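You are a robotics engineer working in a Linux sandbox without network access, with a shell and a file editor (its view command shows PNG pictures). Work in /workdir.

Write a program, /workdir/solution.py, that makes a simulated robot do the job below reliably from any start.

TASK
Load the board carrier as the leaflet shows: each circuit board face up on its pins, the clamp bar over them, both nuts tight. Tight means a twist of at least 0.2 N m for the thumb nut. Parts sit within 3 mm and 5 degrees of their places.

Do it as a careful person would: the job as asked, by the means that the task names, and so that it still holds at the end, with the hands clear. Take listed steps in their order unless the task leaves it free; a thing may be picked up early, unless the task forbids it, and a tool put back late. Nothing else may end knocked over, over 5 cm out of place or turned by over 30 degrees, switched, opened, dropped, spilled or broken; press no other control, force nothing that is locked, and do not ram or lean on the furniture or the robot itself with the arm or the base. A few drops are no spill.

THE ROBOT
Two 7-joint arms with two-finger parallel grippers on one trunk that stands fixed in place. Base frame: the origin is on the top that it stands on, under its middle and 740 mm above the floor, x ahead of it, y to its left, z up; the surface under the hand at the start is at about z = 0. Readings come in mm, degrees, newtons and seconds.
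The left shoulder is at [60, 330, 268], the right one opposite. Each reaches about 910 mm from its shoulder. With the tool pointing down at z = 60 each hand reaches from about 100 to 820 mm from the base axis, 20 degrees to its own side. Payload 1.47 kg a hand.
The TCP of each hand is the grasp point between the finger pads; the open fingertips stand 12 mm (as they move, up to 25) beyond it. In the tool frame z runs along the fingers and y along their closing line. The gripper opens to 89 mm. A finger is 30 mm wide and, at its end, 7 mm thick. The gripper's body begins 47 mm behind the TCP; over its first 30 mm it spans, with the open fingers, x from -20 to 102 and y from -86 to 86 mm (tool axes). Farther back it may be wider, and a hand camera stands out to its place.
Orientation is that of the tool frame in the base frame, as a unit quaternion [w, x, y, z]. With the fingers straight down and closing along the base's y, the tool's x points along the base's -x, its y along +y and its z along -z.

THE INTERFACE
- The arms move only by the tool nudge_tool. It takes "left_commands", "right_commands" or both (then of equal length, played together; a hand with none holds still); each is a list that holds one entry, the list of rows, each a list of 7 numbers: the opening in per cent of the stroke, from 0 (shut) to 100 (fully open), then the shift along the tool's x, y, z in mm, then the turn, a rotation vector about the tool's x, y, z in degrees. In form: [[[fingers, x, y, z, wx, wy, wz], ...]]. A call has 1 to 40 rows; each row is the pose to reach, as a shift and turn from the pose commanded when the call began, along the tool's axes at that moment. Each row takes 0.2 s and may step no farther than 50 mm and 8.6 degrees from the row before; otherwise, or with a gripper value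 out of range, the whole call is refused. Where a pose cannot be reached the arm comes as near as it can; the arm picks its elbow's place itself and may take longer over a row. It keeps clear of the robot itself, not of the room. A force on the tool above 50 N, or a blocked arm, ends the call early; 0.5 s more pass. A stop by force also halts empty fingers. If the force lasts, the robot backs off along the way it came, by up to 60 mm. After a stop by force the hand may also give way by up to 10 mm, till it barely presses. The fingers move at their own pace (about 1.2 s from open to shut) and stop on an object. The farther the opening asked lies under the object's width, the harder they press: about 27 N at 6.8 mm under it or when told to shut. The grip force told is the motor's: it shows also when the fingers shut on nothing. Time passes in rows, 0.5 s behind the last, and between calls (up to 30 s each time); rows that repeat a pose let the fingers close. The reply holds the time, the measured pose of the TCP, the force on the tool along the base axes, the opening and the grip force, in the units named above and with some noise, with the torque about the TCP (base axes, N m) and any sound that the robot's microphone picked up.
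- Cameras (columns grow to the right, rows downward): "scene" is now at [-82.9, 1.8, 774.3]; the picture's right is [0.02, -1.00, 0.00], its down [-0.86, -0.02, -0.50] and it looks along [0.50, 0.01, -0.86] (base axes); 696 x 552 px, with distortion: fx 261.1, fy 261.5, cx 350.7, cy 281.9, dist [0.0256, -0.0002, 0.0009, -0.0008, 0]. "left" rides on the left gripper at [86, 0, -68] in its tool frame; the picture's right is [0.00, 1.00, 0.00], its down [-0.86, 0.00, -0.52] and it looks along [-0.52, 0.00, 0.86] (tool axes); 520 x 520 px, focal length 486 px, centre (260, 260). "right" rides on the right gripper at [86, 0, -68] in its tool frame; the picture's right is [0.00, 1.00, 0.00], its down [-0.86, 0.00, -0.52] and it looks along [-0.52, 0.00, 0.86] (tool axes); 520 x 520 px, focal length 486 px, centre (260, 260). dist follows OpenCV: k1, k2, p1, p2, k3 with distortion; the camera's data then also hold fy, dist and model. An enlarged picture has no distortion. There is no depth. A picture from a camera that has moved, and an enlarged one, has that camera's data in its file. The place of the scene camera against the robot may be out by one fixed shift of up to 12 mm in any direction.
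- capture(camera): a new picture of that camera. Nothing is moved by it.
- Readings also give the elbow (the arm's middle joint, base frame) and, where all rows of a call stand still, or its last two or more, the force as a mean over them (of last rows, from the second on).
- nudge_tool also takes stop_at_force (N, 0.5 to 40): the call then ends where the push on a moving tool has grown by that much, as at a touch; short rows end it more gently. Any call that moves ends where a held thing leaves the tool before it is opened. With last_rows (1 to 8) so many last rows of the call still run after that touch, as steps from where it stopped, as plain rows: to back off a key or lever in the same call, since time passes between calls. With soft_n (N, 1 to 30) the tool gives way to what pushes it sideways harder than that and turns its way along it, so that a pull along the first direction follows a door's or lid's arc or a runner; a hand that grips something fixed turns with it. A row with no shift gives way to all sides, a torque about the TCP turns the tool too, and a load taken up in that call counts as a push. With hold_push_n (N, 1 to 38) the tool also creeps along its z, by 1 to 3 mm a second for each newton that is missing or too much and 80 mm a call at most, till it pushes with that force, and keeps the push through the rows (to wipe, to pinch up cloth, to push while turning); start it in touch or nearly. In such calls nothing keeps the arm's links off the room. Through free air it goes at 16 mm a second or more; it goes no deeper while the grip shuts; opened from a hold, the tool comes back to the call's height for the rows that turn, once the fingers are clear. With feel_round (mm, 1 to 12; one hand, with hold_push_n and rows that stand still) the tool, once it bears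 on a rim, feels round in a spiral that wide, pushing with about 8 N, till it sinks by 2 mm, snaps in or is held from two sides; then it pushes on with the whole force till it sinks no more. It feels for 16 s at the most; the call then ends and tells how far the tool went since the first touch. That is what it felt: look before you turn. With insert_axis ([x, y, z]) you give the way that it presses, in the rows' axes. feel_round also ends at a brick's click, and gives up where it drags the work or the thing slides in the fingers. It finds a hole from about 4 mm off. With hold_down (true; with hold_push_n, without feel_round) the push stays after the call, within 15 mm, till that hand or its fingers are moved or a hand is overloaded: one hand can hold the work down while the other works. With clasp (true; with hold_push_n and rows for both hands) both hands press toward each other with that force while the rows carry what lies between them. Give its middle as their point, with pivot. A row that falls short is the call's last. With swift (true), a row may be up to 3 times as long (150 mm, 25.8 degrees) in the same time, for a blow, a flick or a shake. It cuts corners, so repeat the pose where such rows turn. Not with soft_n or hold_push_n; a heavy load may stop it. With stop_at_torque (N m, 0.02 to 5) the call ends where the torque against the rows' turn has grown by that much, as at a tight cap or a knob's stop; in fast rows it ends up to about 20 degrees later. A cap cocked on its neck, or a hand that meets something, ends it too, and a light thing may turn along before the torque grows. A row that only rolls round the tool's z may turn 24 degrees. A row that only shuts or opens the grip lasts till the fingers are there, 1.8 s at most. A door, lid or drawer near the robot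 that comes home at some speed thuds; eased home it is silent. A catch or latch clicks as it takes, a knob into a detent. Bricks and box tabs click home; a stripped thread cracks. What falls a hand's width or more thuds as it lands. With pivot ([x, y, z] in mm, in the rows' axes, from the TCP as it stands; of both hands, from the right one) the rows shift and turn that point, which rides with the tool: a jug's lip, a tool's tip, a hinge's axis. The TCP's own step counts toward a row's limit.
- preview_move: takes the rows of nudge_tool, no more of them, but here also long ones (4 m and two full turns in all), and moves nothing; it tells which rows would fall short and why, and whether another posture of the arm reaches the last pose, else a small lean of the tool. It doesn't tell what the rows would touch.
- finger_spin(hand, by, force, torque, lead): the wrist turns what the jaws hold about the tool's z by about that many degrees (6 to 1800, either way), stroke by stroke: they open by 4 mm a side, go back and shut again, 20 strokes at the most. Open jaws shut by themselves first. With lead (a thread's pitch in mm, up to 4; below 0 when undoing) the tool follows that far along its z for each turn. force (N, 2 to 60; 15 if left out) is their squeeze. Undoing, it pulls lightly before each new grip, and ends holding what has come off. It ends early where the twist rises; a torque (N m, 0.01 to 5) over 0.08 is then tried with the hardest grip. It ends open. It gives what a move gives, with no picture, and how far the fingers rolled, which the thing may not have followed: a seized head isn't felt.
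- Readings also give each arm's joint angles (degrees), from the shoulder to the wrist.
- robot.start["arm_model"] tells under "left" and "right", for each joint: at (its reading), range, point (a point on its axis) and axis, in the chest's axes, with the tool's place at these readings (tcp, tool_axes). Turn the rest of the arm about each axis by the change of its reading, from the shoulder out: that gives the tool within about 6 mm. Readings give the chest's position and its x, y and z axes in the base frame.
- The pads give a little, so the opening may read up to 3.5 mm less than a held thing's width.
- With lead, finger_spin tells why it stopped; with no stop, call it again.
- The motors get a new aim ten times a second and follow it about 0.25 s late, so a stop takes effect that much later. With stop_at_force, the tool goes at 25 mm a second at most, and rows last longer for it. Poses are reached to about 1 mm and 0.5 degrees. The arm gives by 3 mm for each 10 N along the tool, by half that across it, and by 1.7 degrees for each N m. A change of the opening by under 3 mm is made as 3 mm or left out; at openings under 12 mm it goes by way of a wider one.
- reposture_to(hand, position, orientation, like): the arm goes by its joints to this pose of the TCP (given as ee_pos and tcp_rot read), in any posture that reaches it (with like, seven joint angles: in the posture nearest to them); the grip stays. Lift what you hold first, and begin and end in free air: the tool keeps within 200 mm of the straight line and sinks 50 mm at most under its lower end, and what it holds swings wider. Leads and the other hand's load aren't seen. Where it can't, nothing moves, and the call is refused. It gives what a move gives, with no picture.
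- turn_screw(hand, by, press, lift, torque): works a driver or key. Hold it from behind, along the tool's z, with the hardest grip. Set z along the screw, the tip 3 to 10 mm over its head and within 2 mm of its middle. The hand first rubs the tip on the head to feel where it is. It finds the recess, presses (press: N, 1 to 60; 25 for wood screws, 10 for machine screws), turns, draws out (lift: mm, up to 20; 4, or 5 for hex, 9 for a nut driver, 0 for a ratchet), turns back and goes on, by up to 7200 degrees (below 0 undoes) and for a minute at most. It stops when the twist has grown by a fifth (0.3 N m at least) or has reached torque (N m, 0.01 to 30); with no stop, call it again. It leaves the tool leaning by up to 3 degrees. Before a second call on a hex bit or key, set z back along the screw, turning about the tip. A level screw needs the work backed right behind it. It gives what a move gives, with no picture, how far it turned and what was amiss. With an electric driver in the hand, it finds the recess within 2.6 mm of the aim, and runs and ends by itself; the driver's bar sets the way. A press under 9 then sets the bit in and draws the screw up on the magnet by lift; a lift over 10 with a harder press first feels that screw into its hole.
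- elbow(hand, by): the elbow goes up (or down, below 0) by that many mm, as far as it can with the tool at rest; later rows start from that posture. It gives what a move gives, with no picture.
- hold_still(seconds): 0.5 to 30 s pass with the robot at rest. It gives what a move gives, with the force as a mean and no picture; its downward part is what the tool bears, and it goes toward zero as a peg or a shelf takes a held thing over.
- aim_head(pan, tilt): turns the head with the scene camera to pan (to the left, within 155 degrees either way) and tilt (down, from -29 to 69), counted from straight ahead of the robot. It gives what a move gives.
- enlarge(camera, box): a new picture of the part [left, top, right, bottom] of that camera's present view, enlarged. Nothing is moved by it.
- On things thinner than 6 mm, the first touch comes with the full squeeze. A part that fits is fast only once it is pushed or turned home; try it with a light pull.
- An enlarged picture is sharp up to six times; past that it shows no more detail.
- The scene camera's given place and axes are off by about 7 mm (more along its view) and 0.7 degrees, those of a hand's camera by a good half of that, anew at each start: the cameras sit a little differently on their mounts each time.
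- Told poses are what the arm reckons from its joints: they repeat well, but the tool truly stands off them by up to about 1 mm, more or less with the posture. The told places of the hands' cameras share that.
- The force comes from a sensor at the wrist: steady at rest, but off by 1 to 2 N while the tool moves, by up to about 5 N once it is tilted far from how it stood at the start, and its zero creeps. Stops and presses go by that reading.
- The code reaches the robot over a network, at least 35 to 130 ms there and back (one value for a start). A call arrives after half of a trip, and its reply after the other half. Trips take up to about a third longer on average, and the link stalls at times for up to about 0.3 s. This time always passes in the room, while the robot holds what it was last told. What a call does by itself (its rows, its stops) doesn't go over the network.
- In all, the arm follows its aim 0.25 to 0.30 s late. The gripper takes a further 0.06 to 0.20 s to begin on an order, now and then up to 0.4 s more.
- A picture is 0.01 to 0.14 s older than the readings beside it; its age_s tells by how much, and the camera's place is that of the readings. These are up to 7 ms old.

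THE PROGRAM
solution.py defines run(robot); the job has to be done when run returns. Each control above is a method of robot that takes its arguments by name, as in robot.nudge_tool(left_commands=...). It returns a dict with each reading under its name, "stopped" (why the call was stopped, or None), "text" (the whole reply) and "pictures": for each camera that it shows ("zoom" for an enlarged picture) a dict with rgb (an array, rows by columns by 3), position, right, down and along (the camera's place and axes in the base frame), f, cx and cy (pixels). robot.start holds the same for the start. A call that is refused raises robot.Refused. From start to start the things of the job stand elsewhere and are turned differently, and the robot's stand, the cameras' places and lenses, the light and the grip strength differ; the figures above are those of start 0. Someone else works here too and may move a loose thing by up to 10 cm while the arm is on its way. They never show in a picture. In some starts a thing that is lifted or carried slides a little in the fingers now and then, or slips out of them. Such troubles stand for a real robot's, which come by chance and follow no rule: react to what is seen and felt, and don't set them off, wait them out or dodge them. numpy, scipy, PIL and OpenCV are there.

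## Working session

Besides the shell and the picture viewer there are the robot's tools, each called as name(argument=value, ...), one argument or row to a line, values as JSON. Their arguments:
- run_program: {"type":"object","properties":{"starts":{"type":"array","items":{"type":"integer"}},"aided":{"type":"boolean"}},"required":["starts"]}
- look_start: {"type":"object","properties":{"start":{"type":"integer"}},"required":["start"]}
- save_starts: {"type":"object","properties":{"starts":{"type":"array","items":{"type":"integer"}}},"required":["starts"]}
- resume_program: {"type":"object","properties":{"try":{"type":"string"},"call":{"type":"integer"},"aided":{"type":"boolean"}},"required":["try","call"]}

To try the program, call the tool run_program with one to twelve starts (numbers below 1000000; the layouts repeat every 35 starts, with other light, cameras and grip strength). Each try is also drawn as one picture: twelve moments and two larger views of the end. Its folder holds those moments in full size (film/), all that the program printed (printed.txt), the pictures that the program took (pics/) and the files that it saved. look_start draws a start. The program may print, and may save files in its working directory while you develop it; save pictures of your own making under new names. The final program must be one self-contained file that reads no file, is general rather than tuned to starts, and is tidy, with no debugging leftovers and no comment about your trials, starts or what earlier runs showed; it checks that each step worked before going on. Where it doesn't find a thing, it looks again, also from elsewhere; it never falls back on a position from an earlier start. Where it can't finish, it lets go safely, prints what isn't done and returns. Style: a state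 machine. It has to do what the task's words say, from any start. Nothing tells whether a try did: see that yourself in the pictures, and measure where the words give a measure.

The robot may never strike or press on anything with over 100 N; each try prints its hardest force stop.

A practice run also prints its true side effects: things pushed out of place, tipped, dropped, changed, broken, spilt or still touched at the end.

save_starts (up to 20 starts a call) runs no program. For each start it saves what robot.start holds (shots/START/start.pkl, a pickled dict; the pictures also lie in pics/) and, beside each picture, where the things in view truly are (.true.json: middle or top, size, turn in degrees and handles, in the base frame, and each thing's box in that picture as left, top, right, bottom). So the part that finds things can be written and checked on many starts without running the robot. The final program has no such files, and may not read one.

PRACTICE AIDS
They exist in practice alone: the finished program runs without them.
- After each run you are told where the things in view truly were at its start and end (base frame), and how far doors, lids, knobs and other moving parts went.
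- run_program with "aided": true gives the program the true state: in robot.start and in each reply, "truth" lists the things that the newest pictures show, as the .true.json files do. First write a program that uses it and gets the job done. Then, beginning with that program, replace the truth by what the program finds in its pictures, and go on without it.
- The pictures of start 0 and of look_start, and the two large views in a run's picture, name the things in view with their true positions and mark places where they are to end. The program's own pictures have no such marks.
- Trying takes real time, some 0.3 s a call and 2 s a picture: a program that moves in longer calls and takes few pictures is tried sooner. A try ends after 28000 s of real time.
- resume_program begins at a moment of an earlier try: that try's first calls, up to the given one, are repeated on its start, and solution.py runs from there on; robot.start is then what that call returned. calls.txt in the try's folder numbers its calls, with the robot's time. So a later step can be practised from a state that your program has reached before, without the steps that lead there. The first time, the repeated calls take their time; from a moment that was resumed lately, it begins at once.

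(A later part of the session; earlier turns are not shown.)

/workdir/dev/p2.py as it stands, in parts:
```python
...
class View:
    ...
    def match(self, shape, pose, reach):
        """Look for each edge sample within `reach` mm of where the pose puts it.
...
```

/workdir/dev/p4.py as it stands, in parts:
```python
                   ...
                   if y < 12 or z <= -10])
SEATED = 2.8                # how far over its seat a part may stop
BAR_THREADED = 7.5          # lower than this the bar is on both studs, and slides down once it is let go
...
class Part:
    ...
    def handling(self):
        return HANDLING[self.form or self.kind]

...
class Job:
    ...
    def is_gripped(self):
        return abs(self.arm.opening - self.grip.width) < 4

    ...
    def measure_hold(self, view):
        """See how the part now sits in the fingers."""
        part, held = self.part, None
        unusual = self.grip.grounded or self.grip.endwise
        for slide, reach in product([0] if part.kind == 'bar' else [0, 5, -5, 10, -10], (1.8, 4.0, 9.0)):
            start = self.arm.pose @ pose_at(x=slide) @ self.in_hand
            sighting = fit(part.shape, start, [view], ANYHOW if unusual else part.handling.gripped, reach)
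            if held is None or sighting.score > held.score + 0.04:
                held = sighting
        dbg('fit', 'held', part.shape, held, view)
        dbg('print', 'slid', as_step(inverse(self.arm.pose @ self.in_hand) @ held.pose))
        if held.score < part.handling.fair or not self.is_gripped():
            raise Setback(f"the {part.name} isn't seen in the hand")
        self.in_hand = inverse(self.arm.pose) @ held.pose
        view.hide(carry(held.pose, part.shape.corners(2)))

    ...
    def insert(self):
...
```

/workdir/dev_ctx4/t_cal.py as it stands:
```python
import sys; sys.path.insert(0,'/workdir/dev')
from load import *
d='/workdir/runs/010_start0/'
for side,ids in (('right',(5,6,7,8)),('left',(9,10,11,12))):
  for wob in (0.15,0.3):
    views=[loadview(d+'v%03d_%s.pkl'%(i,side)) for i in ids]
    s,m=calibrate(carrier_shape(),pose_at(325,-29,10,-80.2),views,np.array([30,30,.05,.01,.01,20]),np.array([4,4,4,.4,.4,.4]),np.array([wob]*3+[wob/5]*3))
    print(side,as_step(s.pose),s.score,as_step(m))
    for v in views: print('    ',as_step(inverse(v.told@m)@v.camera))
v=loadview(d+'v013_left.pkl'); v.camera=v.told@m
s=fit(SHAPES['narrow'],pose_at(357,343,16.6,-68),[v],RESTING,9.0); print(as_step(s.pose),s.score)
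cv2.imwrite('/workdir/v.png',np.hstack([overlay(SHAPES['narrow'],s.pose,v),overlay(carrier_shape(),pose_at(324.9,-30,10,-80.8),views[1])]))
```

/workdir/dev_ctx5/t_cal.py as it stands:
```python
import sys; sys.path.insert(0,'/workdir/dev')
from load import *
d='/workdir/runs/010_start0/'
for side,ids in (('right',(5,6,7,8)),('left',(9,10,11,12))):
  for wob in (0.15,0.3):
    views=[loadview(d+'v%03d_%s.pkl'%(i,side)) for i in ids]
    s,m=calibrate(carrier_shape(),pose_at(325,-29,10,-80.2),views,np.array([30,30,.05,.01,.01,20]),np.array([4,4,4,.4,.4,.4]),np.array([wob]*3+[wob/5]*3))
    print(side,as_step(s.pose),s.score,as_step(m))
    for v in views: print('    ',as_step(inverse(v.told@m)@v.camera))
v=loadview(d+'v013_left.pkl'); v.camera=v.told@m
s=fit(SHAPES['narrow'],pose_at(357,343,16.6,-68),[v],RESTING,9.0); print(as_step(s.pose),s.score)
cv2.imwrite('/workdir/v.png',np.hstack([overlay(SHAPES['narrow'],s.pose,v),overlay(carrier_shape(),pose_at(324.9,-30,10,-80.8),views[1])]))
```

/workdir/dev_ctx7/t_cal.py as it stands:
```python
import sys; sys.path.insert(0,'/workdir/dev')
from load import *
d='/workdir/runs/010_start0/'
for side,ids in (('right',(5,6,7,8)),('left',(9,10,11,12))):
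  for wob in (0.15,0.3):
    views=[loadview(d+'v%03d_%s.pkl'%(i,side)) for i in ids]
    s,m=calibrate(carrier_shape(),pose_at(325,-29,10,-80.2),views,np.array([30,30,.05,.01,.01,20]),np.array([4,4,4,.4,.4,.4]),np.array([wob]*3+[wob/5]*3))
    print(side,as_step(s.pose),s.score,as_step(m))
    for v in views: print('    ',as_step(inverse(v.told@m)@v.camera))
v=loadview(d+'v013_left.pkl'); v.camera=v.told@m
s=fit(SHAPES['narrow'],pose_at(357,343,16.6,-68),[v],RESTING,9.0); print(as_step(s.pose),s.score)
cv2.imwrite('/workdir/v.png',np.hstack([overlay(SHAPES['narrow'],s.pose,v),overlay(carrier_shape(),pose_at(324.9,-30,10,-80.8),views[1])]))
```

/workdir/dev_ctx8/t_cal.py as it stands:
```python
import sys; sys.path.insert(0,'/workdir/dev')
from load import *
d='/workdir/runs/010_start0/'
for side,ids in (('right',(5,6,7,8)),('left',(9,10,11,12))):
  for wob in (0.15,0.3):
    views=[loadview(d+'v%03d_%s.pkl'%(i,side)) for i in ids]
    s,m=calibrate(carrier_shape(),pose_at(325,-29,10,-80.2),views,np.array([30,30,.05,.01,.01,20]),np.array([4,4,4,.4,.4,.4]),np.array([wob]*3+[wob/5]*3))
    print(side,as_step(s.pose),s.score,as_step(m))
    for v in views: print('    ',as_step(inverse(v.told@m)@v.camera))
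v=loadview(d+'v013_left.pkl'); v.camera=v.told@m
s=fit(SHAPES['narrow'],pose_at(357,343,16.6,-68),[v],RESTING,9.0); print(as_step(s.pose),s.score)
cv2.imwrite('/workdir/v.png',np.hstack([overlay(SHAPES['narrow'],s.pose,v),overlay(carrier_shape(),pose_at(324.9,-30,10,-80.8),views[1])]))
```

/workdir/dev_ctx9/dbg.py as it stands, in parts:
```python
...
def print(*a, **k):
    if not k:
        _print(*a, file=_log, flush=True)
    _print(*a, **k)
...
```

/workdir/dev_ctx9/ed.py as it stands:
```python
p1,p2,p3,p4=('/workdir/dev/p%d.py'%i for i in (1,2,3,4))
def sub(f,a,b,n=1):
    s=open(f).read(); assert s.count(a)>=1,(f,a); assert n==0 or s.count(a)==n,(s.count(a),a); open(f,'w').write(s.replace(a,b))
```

```bash
cd /workdir; cat > dev/t_scores.py <<'E'
import sys,re,glob,collections,numpy as np
D=collections.defaultdict(list)
for R in sys.argv[1:]:
    st=part=None
    try: L=open(R+'/log.txt').read().split('\n')
    except OSError: continue
    for l in L:
        m=re.match(r'STATE (\w+) (.*) t=',l)
        if m: st=m[1]; part='bar' if 'bar' in m[2] else 'nut' if 'nut' in m[2] else 'board'
        m=re.match(r'\s+fit (\w+) (\w+) .* score ([\d.]+) seen ([\d.]+)',l)
        if m:
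            what=m[1] if m[1] in('carrier','held','placed','between') else 'sight'
            D[(part,st,what)].append((float(m[3]),R[5:]+':'+m[2][:4]))
for k in sorted(D):
    v=sorted(D[k]); s=np.array([a for a,_ in v])
    print(k,len(v),'p5 %.2f p50 %.2f'%tuple(np.percentile(s,[5,50])),v[:5])
E
python dev/t_scores.py runs/042_* runs/031_* runs/030_* | cut -c1-260; ls runs | cut -c1-3 | uniq -c | tail -20
```

```text
('bar', 'APPROACH', 'sight') 25 p5 1.00 p50 1.00 [(1.0, '030_start142:v055'), (1.0, '030_start145:v049'), (1.0, '030_start147:v050'), (1.0, '030_start147:v052'), (1.0, '030_start148:v049')]
('bar', 'GRASP', 'between') 25 p5 0.96 p50 1.00 [(0.96, '030_start147:v053'), (0.96, '030_start150:v063'), (0.96, '042_start262:v058'), (0.98, '030_start158:v050'), (0.98, '030_start160:v051')]
('bar', 'INSERT', 'carrier') 23 p5 0.87 p50 0.93 [(0.84, '030_start150:v064'), (0.87, '042_start269:v056'), (0.88, '042_start268:v052'), (0.88, '042_start278:v051'), (0.89, '042_start258:v058')]
('bar', 'INSERT', 'held') 29 p5 0.71 p50 0.90 [(0.69, '042_start259:v051'), (0.69, '042_start259:v052'), (0.74, '042_start273:v051'), (0.77, '042_start262:v059'), (0.78, '042_start275:v051')]
('bar', 'REVIEW', 'carrier') 24 p5 0.98 p50 1.00 [(0.96, '030_start166:v047'), (0.98, '030_start162:v051'), (0.99, '030_start158:v047'), (1.0, '030_start142:v053'), (1.0, '030_start145:v047')]
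('bar', 'SURVEY', 'carrier') 2 p5 1.00 p50 1.00 [(1.0, '042_start259:v055'), (1.0, '042_start269:v052')]
('bar', 'VERIFY', 'carrier') 23 p5 0.83 p50 0.91 [(0.83, '042_start268:v053'), (0.83, '042_start269:v058'), (0.86, '030_start147:v055'), (0.88, '042_start278:v052'), (0.89, '030_start150:v065')]
('bar', 'VERIFY', 'placed') 23 p5 0.93 p50 0.98 [(0.9, '042_start264:v052'), (0.93, '042_start259:v064'), (0.95, '042_start278:v052'), (0.96, '030_start171:v052'), (0.96, '042_start248:v053')]
('board', 'APPROACH', 'sight') 191 p5 0.94 p50 1.00 [(0.74, '042_start273:v033'), (0.81, '030_start147:v042'), (0.83, '042_start273:v041'), (0.85, '030_start142:v047'), (0.89, '042_start259:v033')]
('board', 'CALIBRATE', 'carrier') 72 p5 0.62 p50 0.99 [(0.61, '030_start155:v009'), (0.61, '030_start155:v021'), (0.62, '030_start155:v033'), (0.62, '030_start155:v045'), (0.62, '030_start155:v057')]
('board', 'GRASP', 'between') 189 p5 0.93 p50 0.99 [(0.8, '030_start147:v043'), (0.91, '030_start150:v033'), (0.91, '030_start171:v034'), (0.92, '030_start142:v048'), (0.92, '030_start174:v022')]
('board', 'HUNT', 'sight') 3 p5 0.91 p50 1.00 [(0.9, '042_start262:v028'), (1.0, '042_start258:v031'), (1.0, '042_start262:v023')]
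('board', 'INSERT', 'carrier') 184 p5 0.86 p50 0.96 [(0.81, '030_start171:v019'), (0.83, '030_start142:v049'), (0.83, '042_start257:v019'), (0.84, '042_start275:v019'), (0.84, '042_start278:v023')]
('board', 'INSERT', 'held') 188 p5 0.93 p50 1.00 [(0.84, '042_start264:v015'), (0.9, '042_start248:v027'), (0.9, '042_start258:v038'), (0.9, '042_start264:v031'), (0.91, '030_start142:v033')]
('board', 'SURVEY', 'carrier') 42 p5 0.99 p50 1.00 [(0.96, '042_start258:v029'), (0.96, '042_start262:v021'), (0.99, '030_start150:v029'), (0.99, '030_start162:v003'), (0.99, '030_start162:v007')]
('board', 'VERIFY', 'carrier') 184 p5 0.86 p50 0.94 [(0.81, '030_start160:v025'), (0.81, '042_start278:v024'), (0.82, '042_start248:v045'), (0.82, '042_start278:v036'), (0.84, '030_start145:v044')]
('board', 'VERIFY', 'placed') 184 p5 0.93 p50 0.98 [(0.83, '042_start248:v045'), (0.89, '030_start147:v041'), (0.9, '030_start147:v024'), (0.9, '042_start259:v024'), (0.91, '030_start174:v040')]
('nut', 'APPROACH', 'sight') 111 p5 0.76 p50 0.85 [(0.73, '030_start147:v060'), (0.73, '042_start272:v064'), (0.75, '030_start145:v057'), (0.75, '042_start257:v054'), (0.75, '042_start268:v065')]
('nut', 'GRASP', 'between') 108 p5 0.63 p50 0.75 [(0.0, '030_start150:v067'), (0.0, '042_start268:v055'), (0.62, '030_start166:v055'), (0.63, '030_start150:v074'), (0.63, '030_start160:v063')]
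('nut', 'HUNT', 'sight') 9 p5 0.68 p50 0.72 [(0.68, '030_start166:v059'), (0.68, '030_start166:v083'), (0.69, '030_start166:v108'), (0.72, '030_start166:v096'), (0.72, '030_start166:v119')]
('nut', 'INSERT', 'carrier') 46 p5 0.86 p50 0.94 [(0.75, '030_start148:v060'), (0.78, '030_start171:v059'), (0.86, '030_start158:v055'), (0.86, '042_start258:v062'), (0.87, '030_start166:v056')]
('nut', 'INSERT', 'held') 46 p5 0.75 p50 0.83 [(0.62, '030_start147:v064'), (0.74, '042_start268:v063'), (0.75, '030_start145:v055'), (0.75, '030_start145:v061'), (0.75, '042_start264:v061')]
('nut', 'SURVEY', 'carrier') 18 p5 0.96 p50 0.96 [(0.96, '030_start166:v063'), (0.96, '030_start166:v067'), (0.96, '030_start166:v076'), (0.96, '030_start166:v080'), (0.96, '030_start166:v088')]
('nut', 'VERIFY', 'carrier') 99 p5 0.82 p50 0.92 [(0.68, '042_start269:v062'), (0.75, '042_start262:v074'), (0.78, '042_start278:v063'), (0.81, '030_start145:v062'), (0.82, '030_start148:v057')]
('nut', 'VERIFY', 'placed') 99 p5 0.75 p50 0.83 [(0.72, '030_start162:v072'), (0.75, '030_start145:v065'), (0.75, '030_start148:v061'), (0.75, '030_start150:v086'), (0.75, '030_start171:v056')]
      4 023
     12 024
      1 025
      1 026
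      1 027
      4 028
      4 029
     12 030
      1 031
     12 032
      1 033
      1 034
      1 035
      1 036
      1 037
      1 038
      1 039
      1 040
      1 041
     12 042
```

```bash
cd /workdir; cat dev/build.py; cat dev/dbg.py; cat dev/off.py dev/load.py; ls dev; head -30 runs/030_start155/log.txt | cut -c1-200
```

```text
import sys,glob
final='final' in sys.argv
s=''.join(open(f).read() for f in sorted(glob.glob('/workdir/dev/p[0-9].py')))
if final: s=''.join(l for l in s.splitlines(True) if not l.strip().startswith('dbg('))
else: s+=open('/workdir/dev/dbg.py').read()
for f in sys.argv[1:]:
    if f.endswith('.py'): s+='\n'+open(f).read()
open('/workdir/solution.py','w').write(s)
compile(s,'solution.py','exec'); print(len(s.splitlines()),'lines')


# dev only
import pickle as _pickle
_n, _cands = [0], []
np.set_printoptions(precision=2, suppress=True, linewidth=200)
_log = open('log.txt', 'w')
def _p(*a):
    print(*a, file=_log, flush=True)
_print = print
def print(*a, **k):
    if not k:
        _print(*a, file=_log, flush=True)
    _print(*a, **k)
def dbg(what, *a):
    if what == 'print':
        _p('  ', *a)
    elif what == 'state':
        _p('STATE', a[0].name, a[1].part.name if a[1].part else '', 't=%.0f' % a[1].rig.readings['clock'], 'call', getattr(a[1].rig, '_calls', 0))
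        if not hasattr(a[1].rig, '_calls'):
            rig = a[1].rig; rig._calls = 0; old = rig.call
            def call(control, **k):
                r = old(control, **k); rig._calls += 1
                if (r.get('stopped') and 'changed by as much' not in r['stopped']) or 'sound' in r.get('text', '').lower() or 'heard' in r.get('text', '').lower():
                    _p('   TEXT', control, [l for l in r['text'].split('\n') if not l.startswith(('left_', 'right_', 'chest', 'head', 'clock', 'left joints', 'right joints'))])
                return r
            rig.call = call
        try:
            j = a[1]
            _pickle.dump({k: v for k, v in j.__dict__.items() if k not in ('rig', 'scene', 'arm', 'arms', 'boards', 'bar', 'nuts')} | dict(grip=j.grip and dict(j.grip.__dict__),
                readings={k: v for k, v in j.rig.readings.items() if k not in ('pictures', 'truth')}, state=a[0].name, arm=j.arm and j.arm.side, room=j.rig.room.__dict__,
                arms={s: {k: v for k, v in m.__dict__.items() if k not in ("rig", "chain")} for s, m in j.rig.arms.items()},
                model={s: m.chain.__dict__ for s, m in j.rig.arms.items()},
                parts=[dict(p.__dict__) for p in j.parts], part=j.part and [p is j.part for p in j.parts].index(True)),
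                open('job%03d.pkl' % j.rig._calls, 'wb'))
        except Exception as e:
            _p('no dump', e)
    elif what == 'go':
        arm, q, pose, r = a
        _p('   go', arm.side, pose[:3, 3].round(), 'q', q.round(), 'dq', np.abs(arm.posture - q).max().round(1), 'err', as_step(inverse(pose) @ arm.pose), r['stopped'] or '')
    elif what == 'move':
        arm, t, r = a
        _p('   move', t[:3, 3].round(1), 'err', np.r_[arm.pose[:3, 3] - t[:3, 3], as_step(inverse(t) @ arm.pose)[3:]], 'F', arm.reading('ft_force'), 'T', arm.reading('ft_torque'), 'o', arm.opening, (r['stopped'] or '')[:70], '' if r['stopped'] or np.linalg.norm(arm.pose[:3, 3] - t[:3, 3]) < 4 else [l for l in r['text'].split('\n') if not l.startswith(('left_', 'right_', 'chest', 'head', 'clock', 'left joints', 'right joints'))])
    elif what == 'roll':
        arm, ang, r = a
        _p('   roll %.0f' % ang, arm.pose[:3, 3], 'tilt %.2f' % tilt_of(arm.pose), 'o', arm.opening, arm.reading('grip_force'), 'F', arm.reading('ft_force'), 'T', arm.reading('ft_torque'), 'q', arm.posture.round(), (r['stopped'] or '')[:120])
    elif what == 'grip':
        arm, o, r = a
        _p('   grip', o, '->', arm.opening, arm.reading('grip_force'), 'F', arm.reading('ft_force'), r['stopped'] or '')
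    elif what == 'view':
        _n[0] += 1
        v = a[1]; v.name = 'v%03d_%s' % (_n[0], a[0])
        _pickle.dump(dict(picture=v.picture, camera=v.camera, clear=np.packbits(v.clear)), open(v.name + '.pkl', 'wb'))
    elif what == 'candidate':
        _cands.append(a)
    elif what == 'sightings':
        _p('   cands', a[0].name, [(f.replace(' ', '_'), *np.round(s.pose[:3, 3]).astype(int).tolist(), round(tilt_of(s.pose)), round(float(s.score), 2), round(float(m), 2)) for f, s, m in sorted((x for x in _cands if x[1].seen > 0.45), key=lambda x: HANDLING[x[0]].handicap - x[2])[:4]]); _cands.clear()
    elif what == 'fit':
        name, shape, s, v = a
        if s is None: return
        _p('   fit', name, v.name, s.pose[:3, 3], 'yaw %.2f tilt %.2f score %.2f seen %.2f' % (yaw_of(s.pose), tilt_of(s.pose), s.score, s.seen))
        im = np.asarray(v.picture['rgb']).copy(); im[v.clear == 0] = im[v.clear == 0] // 2 + np.array([0, 30, 60], np.uint8)
        im = cv2.resize(im, None, fx=1.5, fy=1.5)
        pts, _, off, found = v.match(shape, s.pose, 0.7)
        for p, o, f in zip(v.project(pts), off, found):
            cv2.circle(im, tuple(int(x) for x in ((p + 0.5) * 1.5 - 0.5) * 8), 10, (0, 255, 0) if f and abs(o) < 1.5 else (0, 120, 255), -1, cv2.LINE_AA, 3)
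        cv2.imwrite('%s_%s.jpg' % (v.name, name), im[..., ::-1])
_view_init = View.__init__
def _init(self, picture, *a, **k):
    _view_init(self, picture, *a, **k); self.picture = picture; self.name = 'v'
View.__init__ = _init
import sys; sys.path.insert(0,'/workdir/dev')
import load
from load import *
import __main__
for _k in ('Part','Room','Sighting','Plan'): setattr(__main__,_k,getattr(load,_k))
class Fake:
    class Refused(Exception): pass
def restore(run,call,start=0,q=None):
    d=pk(f'/workdir/runs/{run}/job{call:03d}.pkl')
    f=Fake(); f.start=dict(pk(f'/workdir/shots/{start}/start.pkl'))
    job=Job(f); job.rig.room.__dict__.update(d.pop('room'))
    for s,m in d.pop('model').items(): job.rig.arms[s].chain.__dict__.update(m)
    for s,m in d.pop('arms').items(): job.rig.arms[s].__dict__.update(m)
    for p,x in zip(job.parts,d.pop('parts')): p.__dict__.update(x)
    i=d.pop('part'); job.part=None if i is None else job.parts[i]
    a=d.pop('arm'); job.arm=a and job.rig.arms[a]
    r=d.pop('readings',None)
    d.pop('state'); job.__dict__.update(d); job.grip=job.grip and Grip(**({'endwise':False}|job.grip))
    if r: job.rig.readings=r
    else:
        for s,arm in job.rig.arms.items():
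            qq=(q or {}).get(s,PARKED); pose=arm.chain.forward(np.array([qq],float))[0][0]
            f.start[s+'_joint angles']=list(qq); f.start[s+'_ee_pos']=list(pose[:3,3]); f.start[s+'_tcp_rot']=list(np.roll(Rotation.from_matrix(pose[:3,:3]).as_quat(),1)); f.start[s+'_opening']=arm.fingers*.89
    return job
import os,pickle,json,time,glob
here=os.path.dirname(os.path.abspath(__file__))
def dbg(*a,**k): pass
for _f in sorted(glob.glob(here+'/p[0-9].py')):
    exec(compile(open(_f).read(),_f,'exec'))
def pk(f): return pickle.load(open(f,'rb'))
def truth(s): return json.load(open(f'/workdir/shots/{s}/pics/000_scene.true.json'))['things']
np.set_printoptions(precision=2,suppress=True,linewidth=150)
def loadview(f):
    d=pk(f); v=View(d['picture']); v.camera=d['camera']; v.picture=d['picture']
    v.clear=np.unpackbits(d['clear'])[:v.clear.size].reshape(v.clear.shape).copy(); return v
def overlay(shape,pose,v,scale=1.5):
    im=np.asarray(v.picture['rgb']).copy(); im[v.clear==0]=im[v.clear==0]//2+np.array([0,30,60],np.uint8)
    im=cv2.resize(im,None,fx=scale,fy=scale)
    pts,_,off,found=v.match(shape,pose,0.7)
    for p,o,f in zip(v.project(pts),off,found):
        cv2.circle(im,tuple(int(x) for x in ((p+0.5)*scale-0.5)*8),10,(0,255,0) if f and abs(o)<1.5 else (0,120,255),-1,cv2.LINE_AA,3)
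    return im[...,::-1]
_resume.py
ba.pkl
ba.py
ba2.py
build.py
dbg.py
ed.py
k0.py
kin.py
lg.sh
lib0.py
load.py
mont.py
nutset.sh
off.py
ortho.py
p1.py
p2.py
p3.py
p4.py
reg.py
resume.py
resumes.py
sum.sh
t.py
t2.py
t_cal.py
t_dark.py
t_dry.py
t_flip.py
t_grip.py
t_joint.py
t_joint2.py
t_kin.py
t_model.py
t_nut.py
t_nut2.py
t_nuteval.py
t_nutfeat.py
t_nutset.py
t_reach.py
t_rest.py
t_scene.py
t_scores.py
t_sight.py
t_slips.py
t_survey.py
t_tilt.py
t_tip.py
t_wind.py
vm.py
x1.py
x10.py
x11.py
x2.py
x3.py
x4.py
x5.py
x6.py
x7.py
x8.py
x9.py
STATE SURVEY  t=0 call 0
   go left [492. 253. 478.] q [ 70.   0. -60.  75.   0. 105.   0.] dq 25.4 err [ 0.28 -0.57 -0.15 -0.    0.   -0.02] 
   go right [ 492. -254.  478.] q [ 70.   0. -60.  75.   0. 105.   0.] dq 7.0 err [-0.07 -0.34  0.25 -0.11 -0.   -0.09] 
   fit carrier v003_scene [244.15 -12.04   7.75] yaw 54.83 tilt 0.53 score 1.00 seen 1.00
STATE CALIBRATE  t=8 call 7
   room 546.0 [565.31 -14.73   0.     0.     0.   -89.03]
   go right [209. -73. 165.] q [ 117.  -49.  -52.  153.  -40.   68. -146.] dq 2.2 err [-0.01  0.67  0.03  0.21 -0.14 -0.09] 
   move [209.2 -72.6 165. ] err [-0.08  0.24  0.07  0.22 -0.14  0.1 ] F [ 0.  -0.1  0.2] T [ 0.02 -0.01  0.  ] o 88.8  
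   go right [209.  49. 165.] q [ 65.  -7.   4. 136.   1.  51. -52.] dq 0.3 err [ 0.4  -0.28  0.5   0.1  -0.06 -0.25] 
   move [209.1  48.6 165. ] err [-0.34  0.31 -0.6   0.1  -0.06 -0.09] F [-0.1 -0.2  0.2] T [ 0.03 -0.02  0.01] o 88.8  
   go right [310.  12. 165.] q [ 82.  -5. -28. 133.  -3.  52.  36.] dq 5.7 err [ 0.5   0.52  0.11  0.13 -0.09 -0.03] 
   move [309.9  11.9 165. ] err [ 0.45  0.08  0.19  0.11  0.02 -0.14] F [-0.3 -0.1  0.3] T [ 0.   -0.04  0.  ] o 88.8  
   go right [232. -81. 165.] q [ 25. -33.  29. 154.  19.  57. 140.] dq 0.6 err [ 0.22 -0.18 -0.01 -0.17 -0.14 -0.18] 
   move [232. -81. 165.] err [ 0.04 -0.24  0.01 -0.08 -0.07 -0.02] F [0.  0.1 0.1] T [-0.02 -0.01  0.  ] o 88.8  
   fit carrier v005_right [248.59 -21.07  11.  ] yaw 55.05 tilt 0.02 score 0.99 seen 0.99
   mount right [ 0.56  0.97 -0.19  0.16  0.    0.02]
   go right [ 492. -254.  478.] q [ 70.   0. -60.  75.   0. 105.   0.] dq 11.7 err [0.01 0.38 0.05 0.1  0.24 0.14] 
   go left [195.  24. 165.] q [  91.  -24.  -25.  149.  -12.   53. -144.] dq 3.1 err [ 0.26 -0.19  0.81 -0.11  0.04 -0.02] 
   move [194.9  23.9 165. ] err [ 0.08 -0.08 -0.51 -0.    0.   -0.13] F [ 0.3 -0.3  0.2] T [0.04 0.05 0.  ] o 88.8  
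   go left [236. -90. 165.] q [104.   2. -37. 126.   2.  52. -34.] dq 9.7 err [ 0.05 -0.01 -0.03 -0.01 -0.16 -0.19] 
   move [236.4 -90.1 165. ] err [-0.29  0.05  0.03 -0.01 -0.16 -0.02] F [-0.1  0.7  0. ] T [-0.1   0.01 -0.01] o 88.8  
   go left [319. -21. 165.] q [ 66.  -2. -13. 130.  -1.  52.  54.] dq 16.7 err [ 0.24  0.09  0.1  -0.11  0.12  0.11] 
   move [318.6 -21.1 165. ] err [ 0.24 -0.29 -0.   -0.11  0.12  0.23] F [0. 0. 0.] T [-0.01  0.01  0.  ] o 88.8  
   go left [214.  40. 165.] q [  1. -43.  57. 148.  39.  65. 150.] dq 0.5 err [ 0.07  0.12  0.34  0.06  0.09 -0.26] 
   move [213.5  39.6 164.9] err [ 0.07  0.02 -0.04  0.06  0.09 -0.1 ] F [ 0.3 -0.2 -0.1] T [0.03 0.05 0.  ] o 88.8  
   fit carrier v009_left [238.56 -19.8   11.  ] yaw 55.12 tilt 0.01 score 0.61 seen 0.98
   mount left [-3.29  0.82 -4.97 -0.33  0.27  0.33]
calibrate: the left camera can't be calibrated
STATE RECOVER  t=48 call 32
STATE SURVEY  t=48 call 32
```

```bash
cd /workdir; cat dev/t_cal.py; grep -h "mount" runs/042_*/log.txt | head -24; grep -h -A0 "fit carrier v00[59]_" runs/042_*/log.txt | cut -c1-120
```

```text
import sys,re; sys.path.insert(0,'/workdir/dev')
from load import *
shape=carrier_shape()
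for run in sys.argv[1:]:
    log=open(run+'/log.txt').read()
    m=re.search(r'fit carrier v\d+_scene \[(.*?)\] yaw (\S+)',log)
    if not m: continue
    car=pose_at(*map(float,m[1].split()[:2]),PLATE_TOP,float(m[2]))
    for side in ('right','left'):
        fs=sorted(glob.glob(run+'/v*_%s.pkl'%side))[:4]
        old=re.search(r'mount %s \[(.*?)\]'%side,log)
        if len(fs)<4 or not old: continue
        views=[loadview(f) for f in fs]; poses=[]; sc=[]; t=time.time()
        for v in views:
            v.camera=v.told.copy()
            f=search(shape,[v],around(car,50),PLATE_TOP,SCENE,1,yaw_of(car)+np.arange(-4,5))
            poses.append(f[0].pose); sc.append(f[0].score)
        s,mount=calibrate(shape,PLATE_TOP,views,poses)
        print(run[5:],side,'min %.2f joint %.2f'%(min(sc),s.score),as_step(mount),'diff %.2f'%np.abs(as_step(mount)-np.array(old[1].split(),float)).max(),'%.1fs'%(time.time()-t))
   mount right [-3.49  0.89  1.63  0.28 -0.18  0.02]
   mount left [ 0.6   0.5  -8.36  0.21  0.04 -0.02]
   TEXT nudge_tool ['stopped in row 3 (right hand): the torque grew by the amount asked; the commanded pose is now the measured one']
   roll 24 [ 255.9 -175.5   65.5] tilt 0.34 o 24.9 19.5 F [-0.4  0.7  0.4] T [ 0.03  0.07 -0.03] q [ 42. -26.  -4. 172.  -3.  34. -94.] stopped in row 3 (right hand): the torque grew by the amount asked; the commanded pose is now the measured one
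   TEXT nudge_tool ['stopped in row 3 (left hand): the torque grew by the amount asked; the commanded pose is now the measured one']
   roll 47 [290.1 113.3  65.9] tilt 0.11 o 25.3 26.9 F [0.4 0.1 0. ] T [ 0.    0.02 -0.12] q [ 45. -11.  -2. 160.  -1.  31.  64.] stopped in row 3 (left hand): the torque grew by the amount asked; the commanded pose is now the measured one
   mount right [-1.56  1.63 -4.59 -0.22 -0.13 -0.02]
   mount left [ 2.01  4.74 -1.89  0.33  0.17  0.06]
   TEXT nudge_tool ['stopped in row 3 (right hand): the torque grew by the amount asked; the commanded pose is now the measured one']
   roll 44 [ 345.5 -116.4   65.3] tilt 0.16 o 25.2 18.7 F [0.1 0.9 0.6] T [ 0.02  0.06 -0.1 ] q [  11.   -4.   26.  152.    3.   32. -105.] stopped in row 3 (right hand): the torque grew by the amount asked; the commanded pose is now the measured one
   TEXT nudge_tool ['stopped in row 7 (left hand): the torque grew by the amount asked; the commanded pose is now the measured one']
   roll 130 [350.5 176.1  65.1] tilt 0.26 o 26.9 21.0 F [ 0.2  0.2 -0.1] T [ 0.02  0.06 -0.07] q [ 58.  -9. -31. 157.  -9.  32.  14.] stopped in row 7 (left hand): the torque grew by the amount asked; the commanded pose is now the measured one
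   mount right [ -1.49  -2.93 -10.37   0.17   0.07   0.08]
   mount left [ 0.08 -3.5  -8.84  0.06  0.44  0.25]
   TEXT nudge_tool ['stopped in row 8 (right hand): the torque grew by the amount asked; the commanded pose is now the measured one']
   roll 154 [323.4 234.3  70. ] tilt 0.67 o 27.0 24.9 F [-0.6 -0.7  0.1] T [0.01 0.   0.01] q [ 82.  42. -22.  86.  18.  56.  12.] stopped in row 8 (right hand): the torque grew by the amount asked; the commanded pose is now the measured one
   TEXT nudge_tool ['stopped in row 2 (left hand): the torque grew by the amount asked; the commanded pose is now the measured one']
   roll 0 [323.3 233.1  70.1] tilt 0.26 o 26.2 24.7 F [-0.8  1.6  1.7] T [-0.09  0.02 -0.02] q [ 25. -19.  -6. 166.  -3.  33. 125.] stopped in row 2 (left hand): the torque grew by the amount asked; the commanded pose is now the measured one
   TEXT nudge_tool ['stopped in row 4 (right hand): the torque grew by the amount asked; the commanded pose is now the measured one']
   roll 53 [327.6 -57.4  65.1] tilt 0.26 o 25.8 22.3 F [-1.5  2.   0.4] T [-0.12  0.02 -0.07] q [  22.    1.   23.  147.   -1.   32. -101.] stopped in row 4 (right hand): the torque grew by the amount asked; the commanded pose is now the measured one
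   mount right [ 2.21  2.75  2.46 -0.33 -0.17 -0.15]
   mount left [-0.11  3.01 -7.82 -0.07 -0.08 -0.03]
   TEXT nudge_tool ['stopped in row 3 (left hand): the torque grew by the amount asked; the commanded pose is now the measured one']
   roll 19 [326.6 -87.9  65.4] tilt 0.41 o 26.3 24.2 F [-1.5 -1.4  0. ] T [ 0.11 -0.05 -0.07] q [  10.   28.   50.  121.  -31.   44. -149.] stopped in row 3 (left hand): the torque grew by the amount asked; the commanded pose is now the measured one
   fit carrier v005_right [273.28 -30.4   11.  ] yaw -97.06 tilt 0.01 score 0.99 seen 0.97
--
   fit carrier v009_left [273.76 -30.97  11.  ] yaw -97.23 tilt 0.00 score 0.98 seen 0.98
--
   fit carrier v005_right [348.27  30.15  11.  ] yaw -91.01 tilt 0.01 score 0.99 seen 0.98
--
   fit carrier v009_left [348.37  30.06  11.  ] yaw -91.05 tilt 0.00 score 0.99 seen 0.98
--
   fit carrier v005_right [326.4   88.58  11.  ] yaw -88.83 tilt 0.02 score 0.99 seen 0.99
--
   fit carrier v009_left [325.55  87.67  11.  ] yaw -89.19 tilt 0.02 score 1.00 seen 0.99
--
   fit carrier v005_right [326.54  58.7   11.  ] yaw -89.62 tilt 0.00 score 1.00 seen 0.98
--
   fit carrier v009_left [326.    58.54  11.  ] yaw -89.97 tilt 0.01 score 0.99 seen 0.99
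--
   fit carrier v005_right [282.4  -27.85  11.  ] yaw -96.62 tilt 0.01 score 0.99 seen 0.97
--
   fit carrier v009_left [282.66 -27.45  11.  ] yaw -96.76 tilt 0.01 score 0.99 seen 0.99
--
   fit carrier v005_right [285.23  17.33  11.  ] yaw -83.20 tilt 0.00 score 1.00 seen 0.98
--
   fit carrier v009_left [284.89  17.97  11.  ] yaw -82.76 tilt 0.01 score 0.99 seen 0.98
--
   fit carrier v005_right [302.02 112.35  11.  ] yaw -94.66 tilt 0.01 score 0.99 seen 0.96
--
   fit carrier v009_left [302.23 112.77  11.  ] yaw -94.78 tilt 0.01 score 1.00 seen 0.98
--
   fit carrier v005_right [266.01 -16.49  11.  ] yaw 89.93 tilt 0.02 score 0.99 seen 0.99
--
   fit carrier v009_left [265.76 -16.34  11.  ] yaw 90.03 tilt 0.01 score 0.99 seen 0.98
--
   fit carrier v005_right [273.14  42.56  11.  ] yaw -8.46 tilt 0.01 score 0.99 seen 0.97
--
   fit carrier v009_left [272.97  42.62  11.  ] yaw -8.14 tilt 0.01 score 0.99 seen 0.98
--
   fit carrier v005_right [343.64  34.49  11.  ] yaw -87.86 tilt 0.02 score 0.99 seen 0.99
--
   fit carrier v009_left [343.69  34.21  11.  ] yaw -87.65 tilt 0.01 score 0.99 seen 0.98
--
   fit carrier v005_right [336.36  71.87  11.  ] yaw -88.62 tilt 0.01 score 0.99 seen 0.98
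--
   fit carrier v009_left [336.69  71.83  11.  ] yaw -88.19 tilt 0.02 score 0.99 seen 0.98
--
   fit carrier v005_right [221.7  -25.83  11.  ] yaw 84.38 tilt 0.01 score 1.00 seen 1.00
--
   fit carrier v009_left [221.83 -26.14  11.  ] yaw 84.06 tilt 0.01 score 0.99 seen 0.98
```

```bash
cd /workdir; python dev/t_cal.py runs/030_start155 runs/030_start166; cp -r dev dev_ctx10; python - <<'E'
import sys; sys.path.insert(0,'/workdir/dev')
from ed import *
sub(p4,"""        if held.score < part.handling.fair or not self.is_gripped():""","""        if held.score < HELD or not self.is_gripped():""")
sub(p4,"""SEATED = 2.8 ""","""HELD = 0.52                 # the score from which a part that is felt between the fingers is also seen there
SEATED = 2.8 """)
E
python dev/build.py
```

```text
030_start155 right min 0.98 joint 0.99 [ 0.56  0.97 -0.19  0.16  0.    0.02] diff 0.00 0.3s
030_start155 left min 0.94 joint 0.98 [ 2.01  6.72 -1.33 -0.35  0.39  0.16] diff 5.90 0.3s
030_start166 right min 0.98 joint 0.99 [-0.82 -2.55 -7.03 -0.46 -0.24 -0.15] diff 0.00 0.3s
030_start166 left min 0.98 joint 0.99 [ 3.53  2.61 -4.28 -0.19  0.13 -0.02] diff 0.00 0.3s
1929 lines
```

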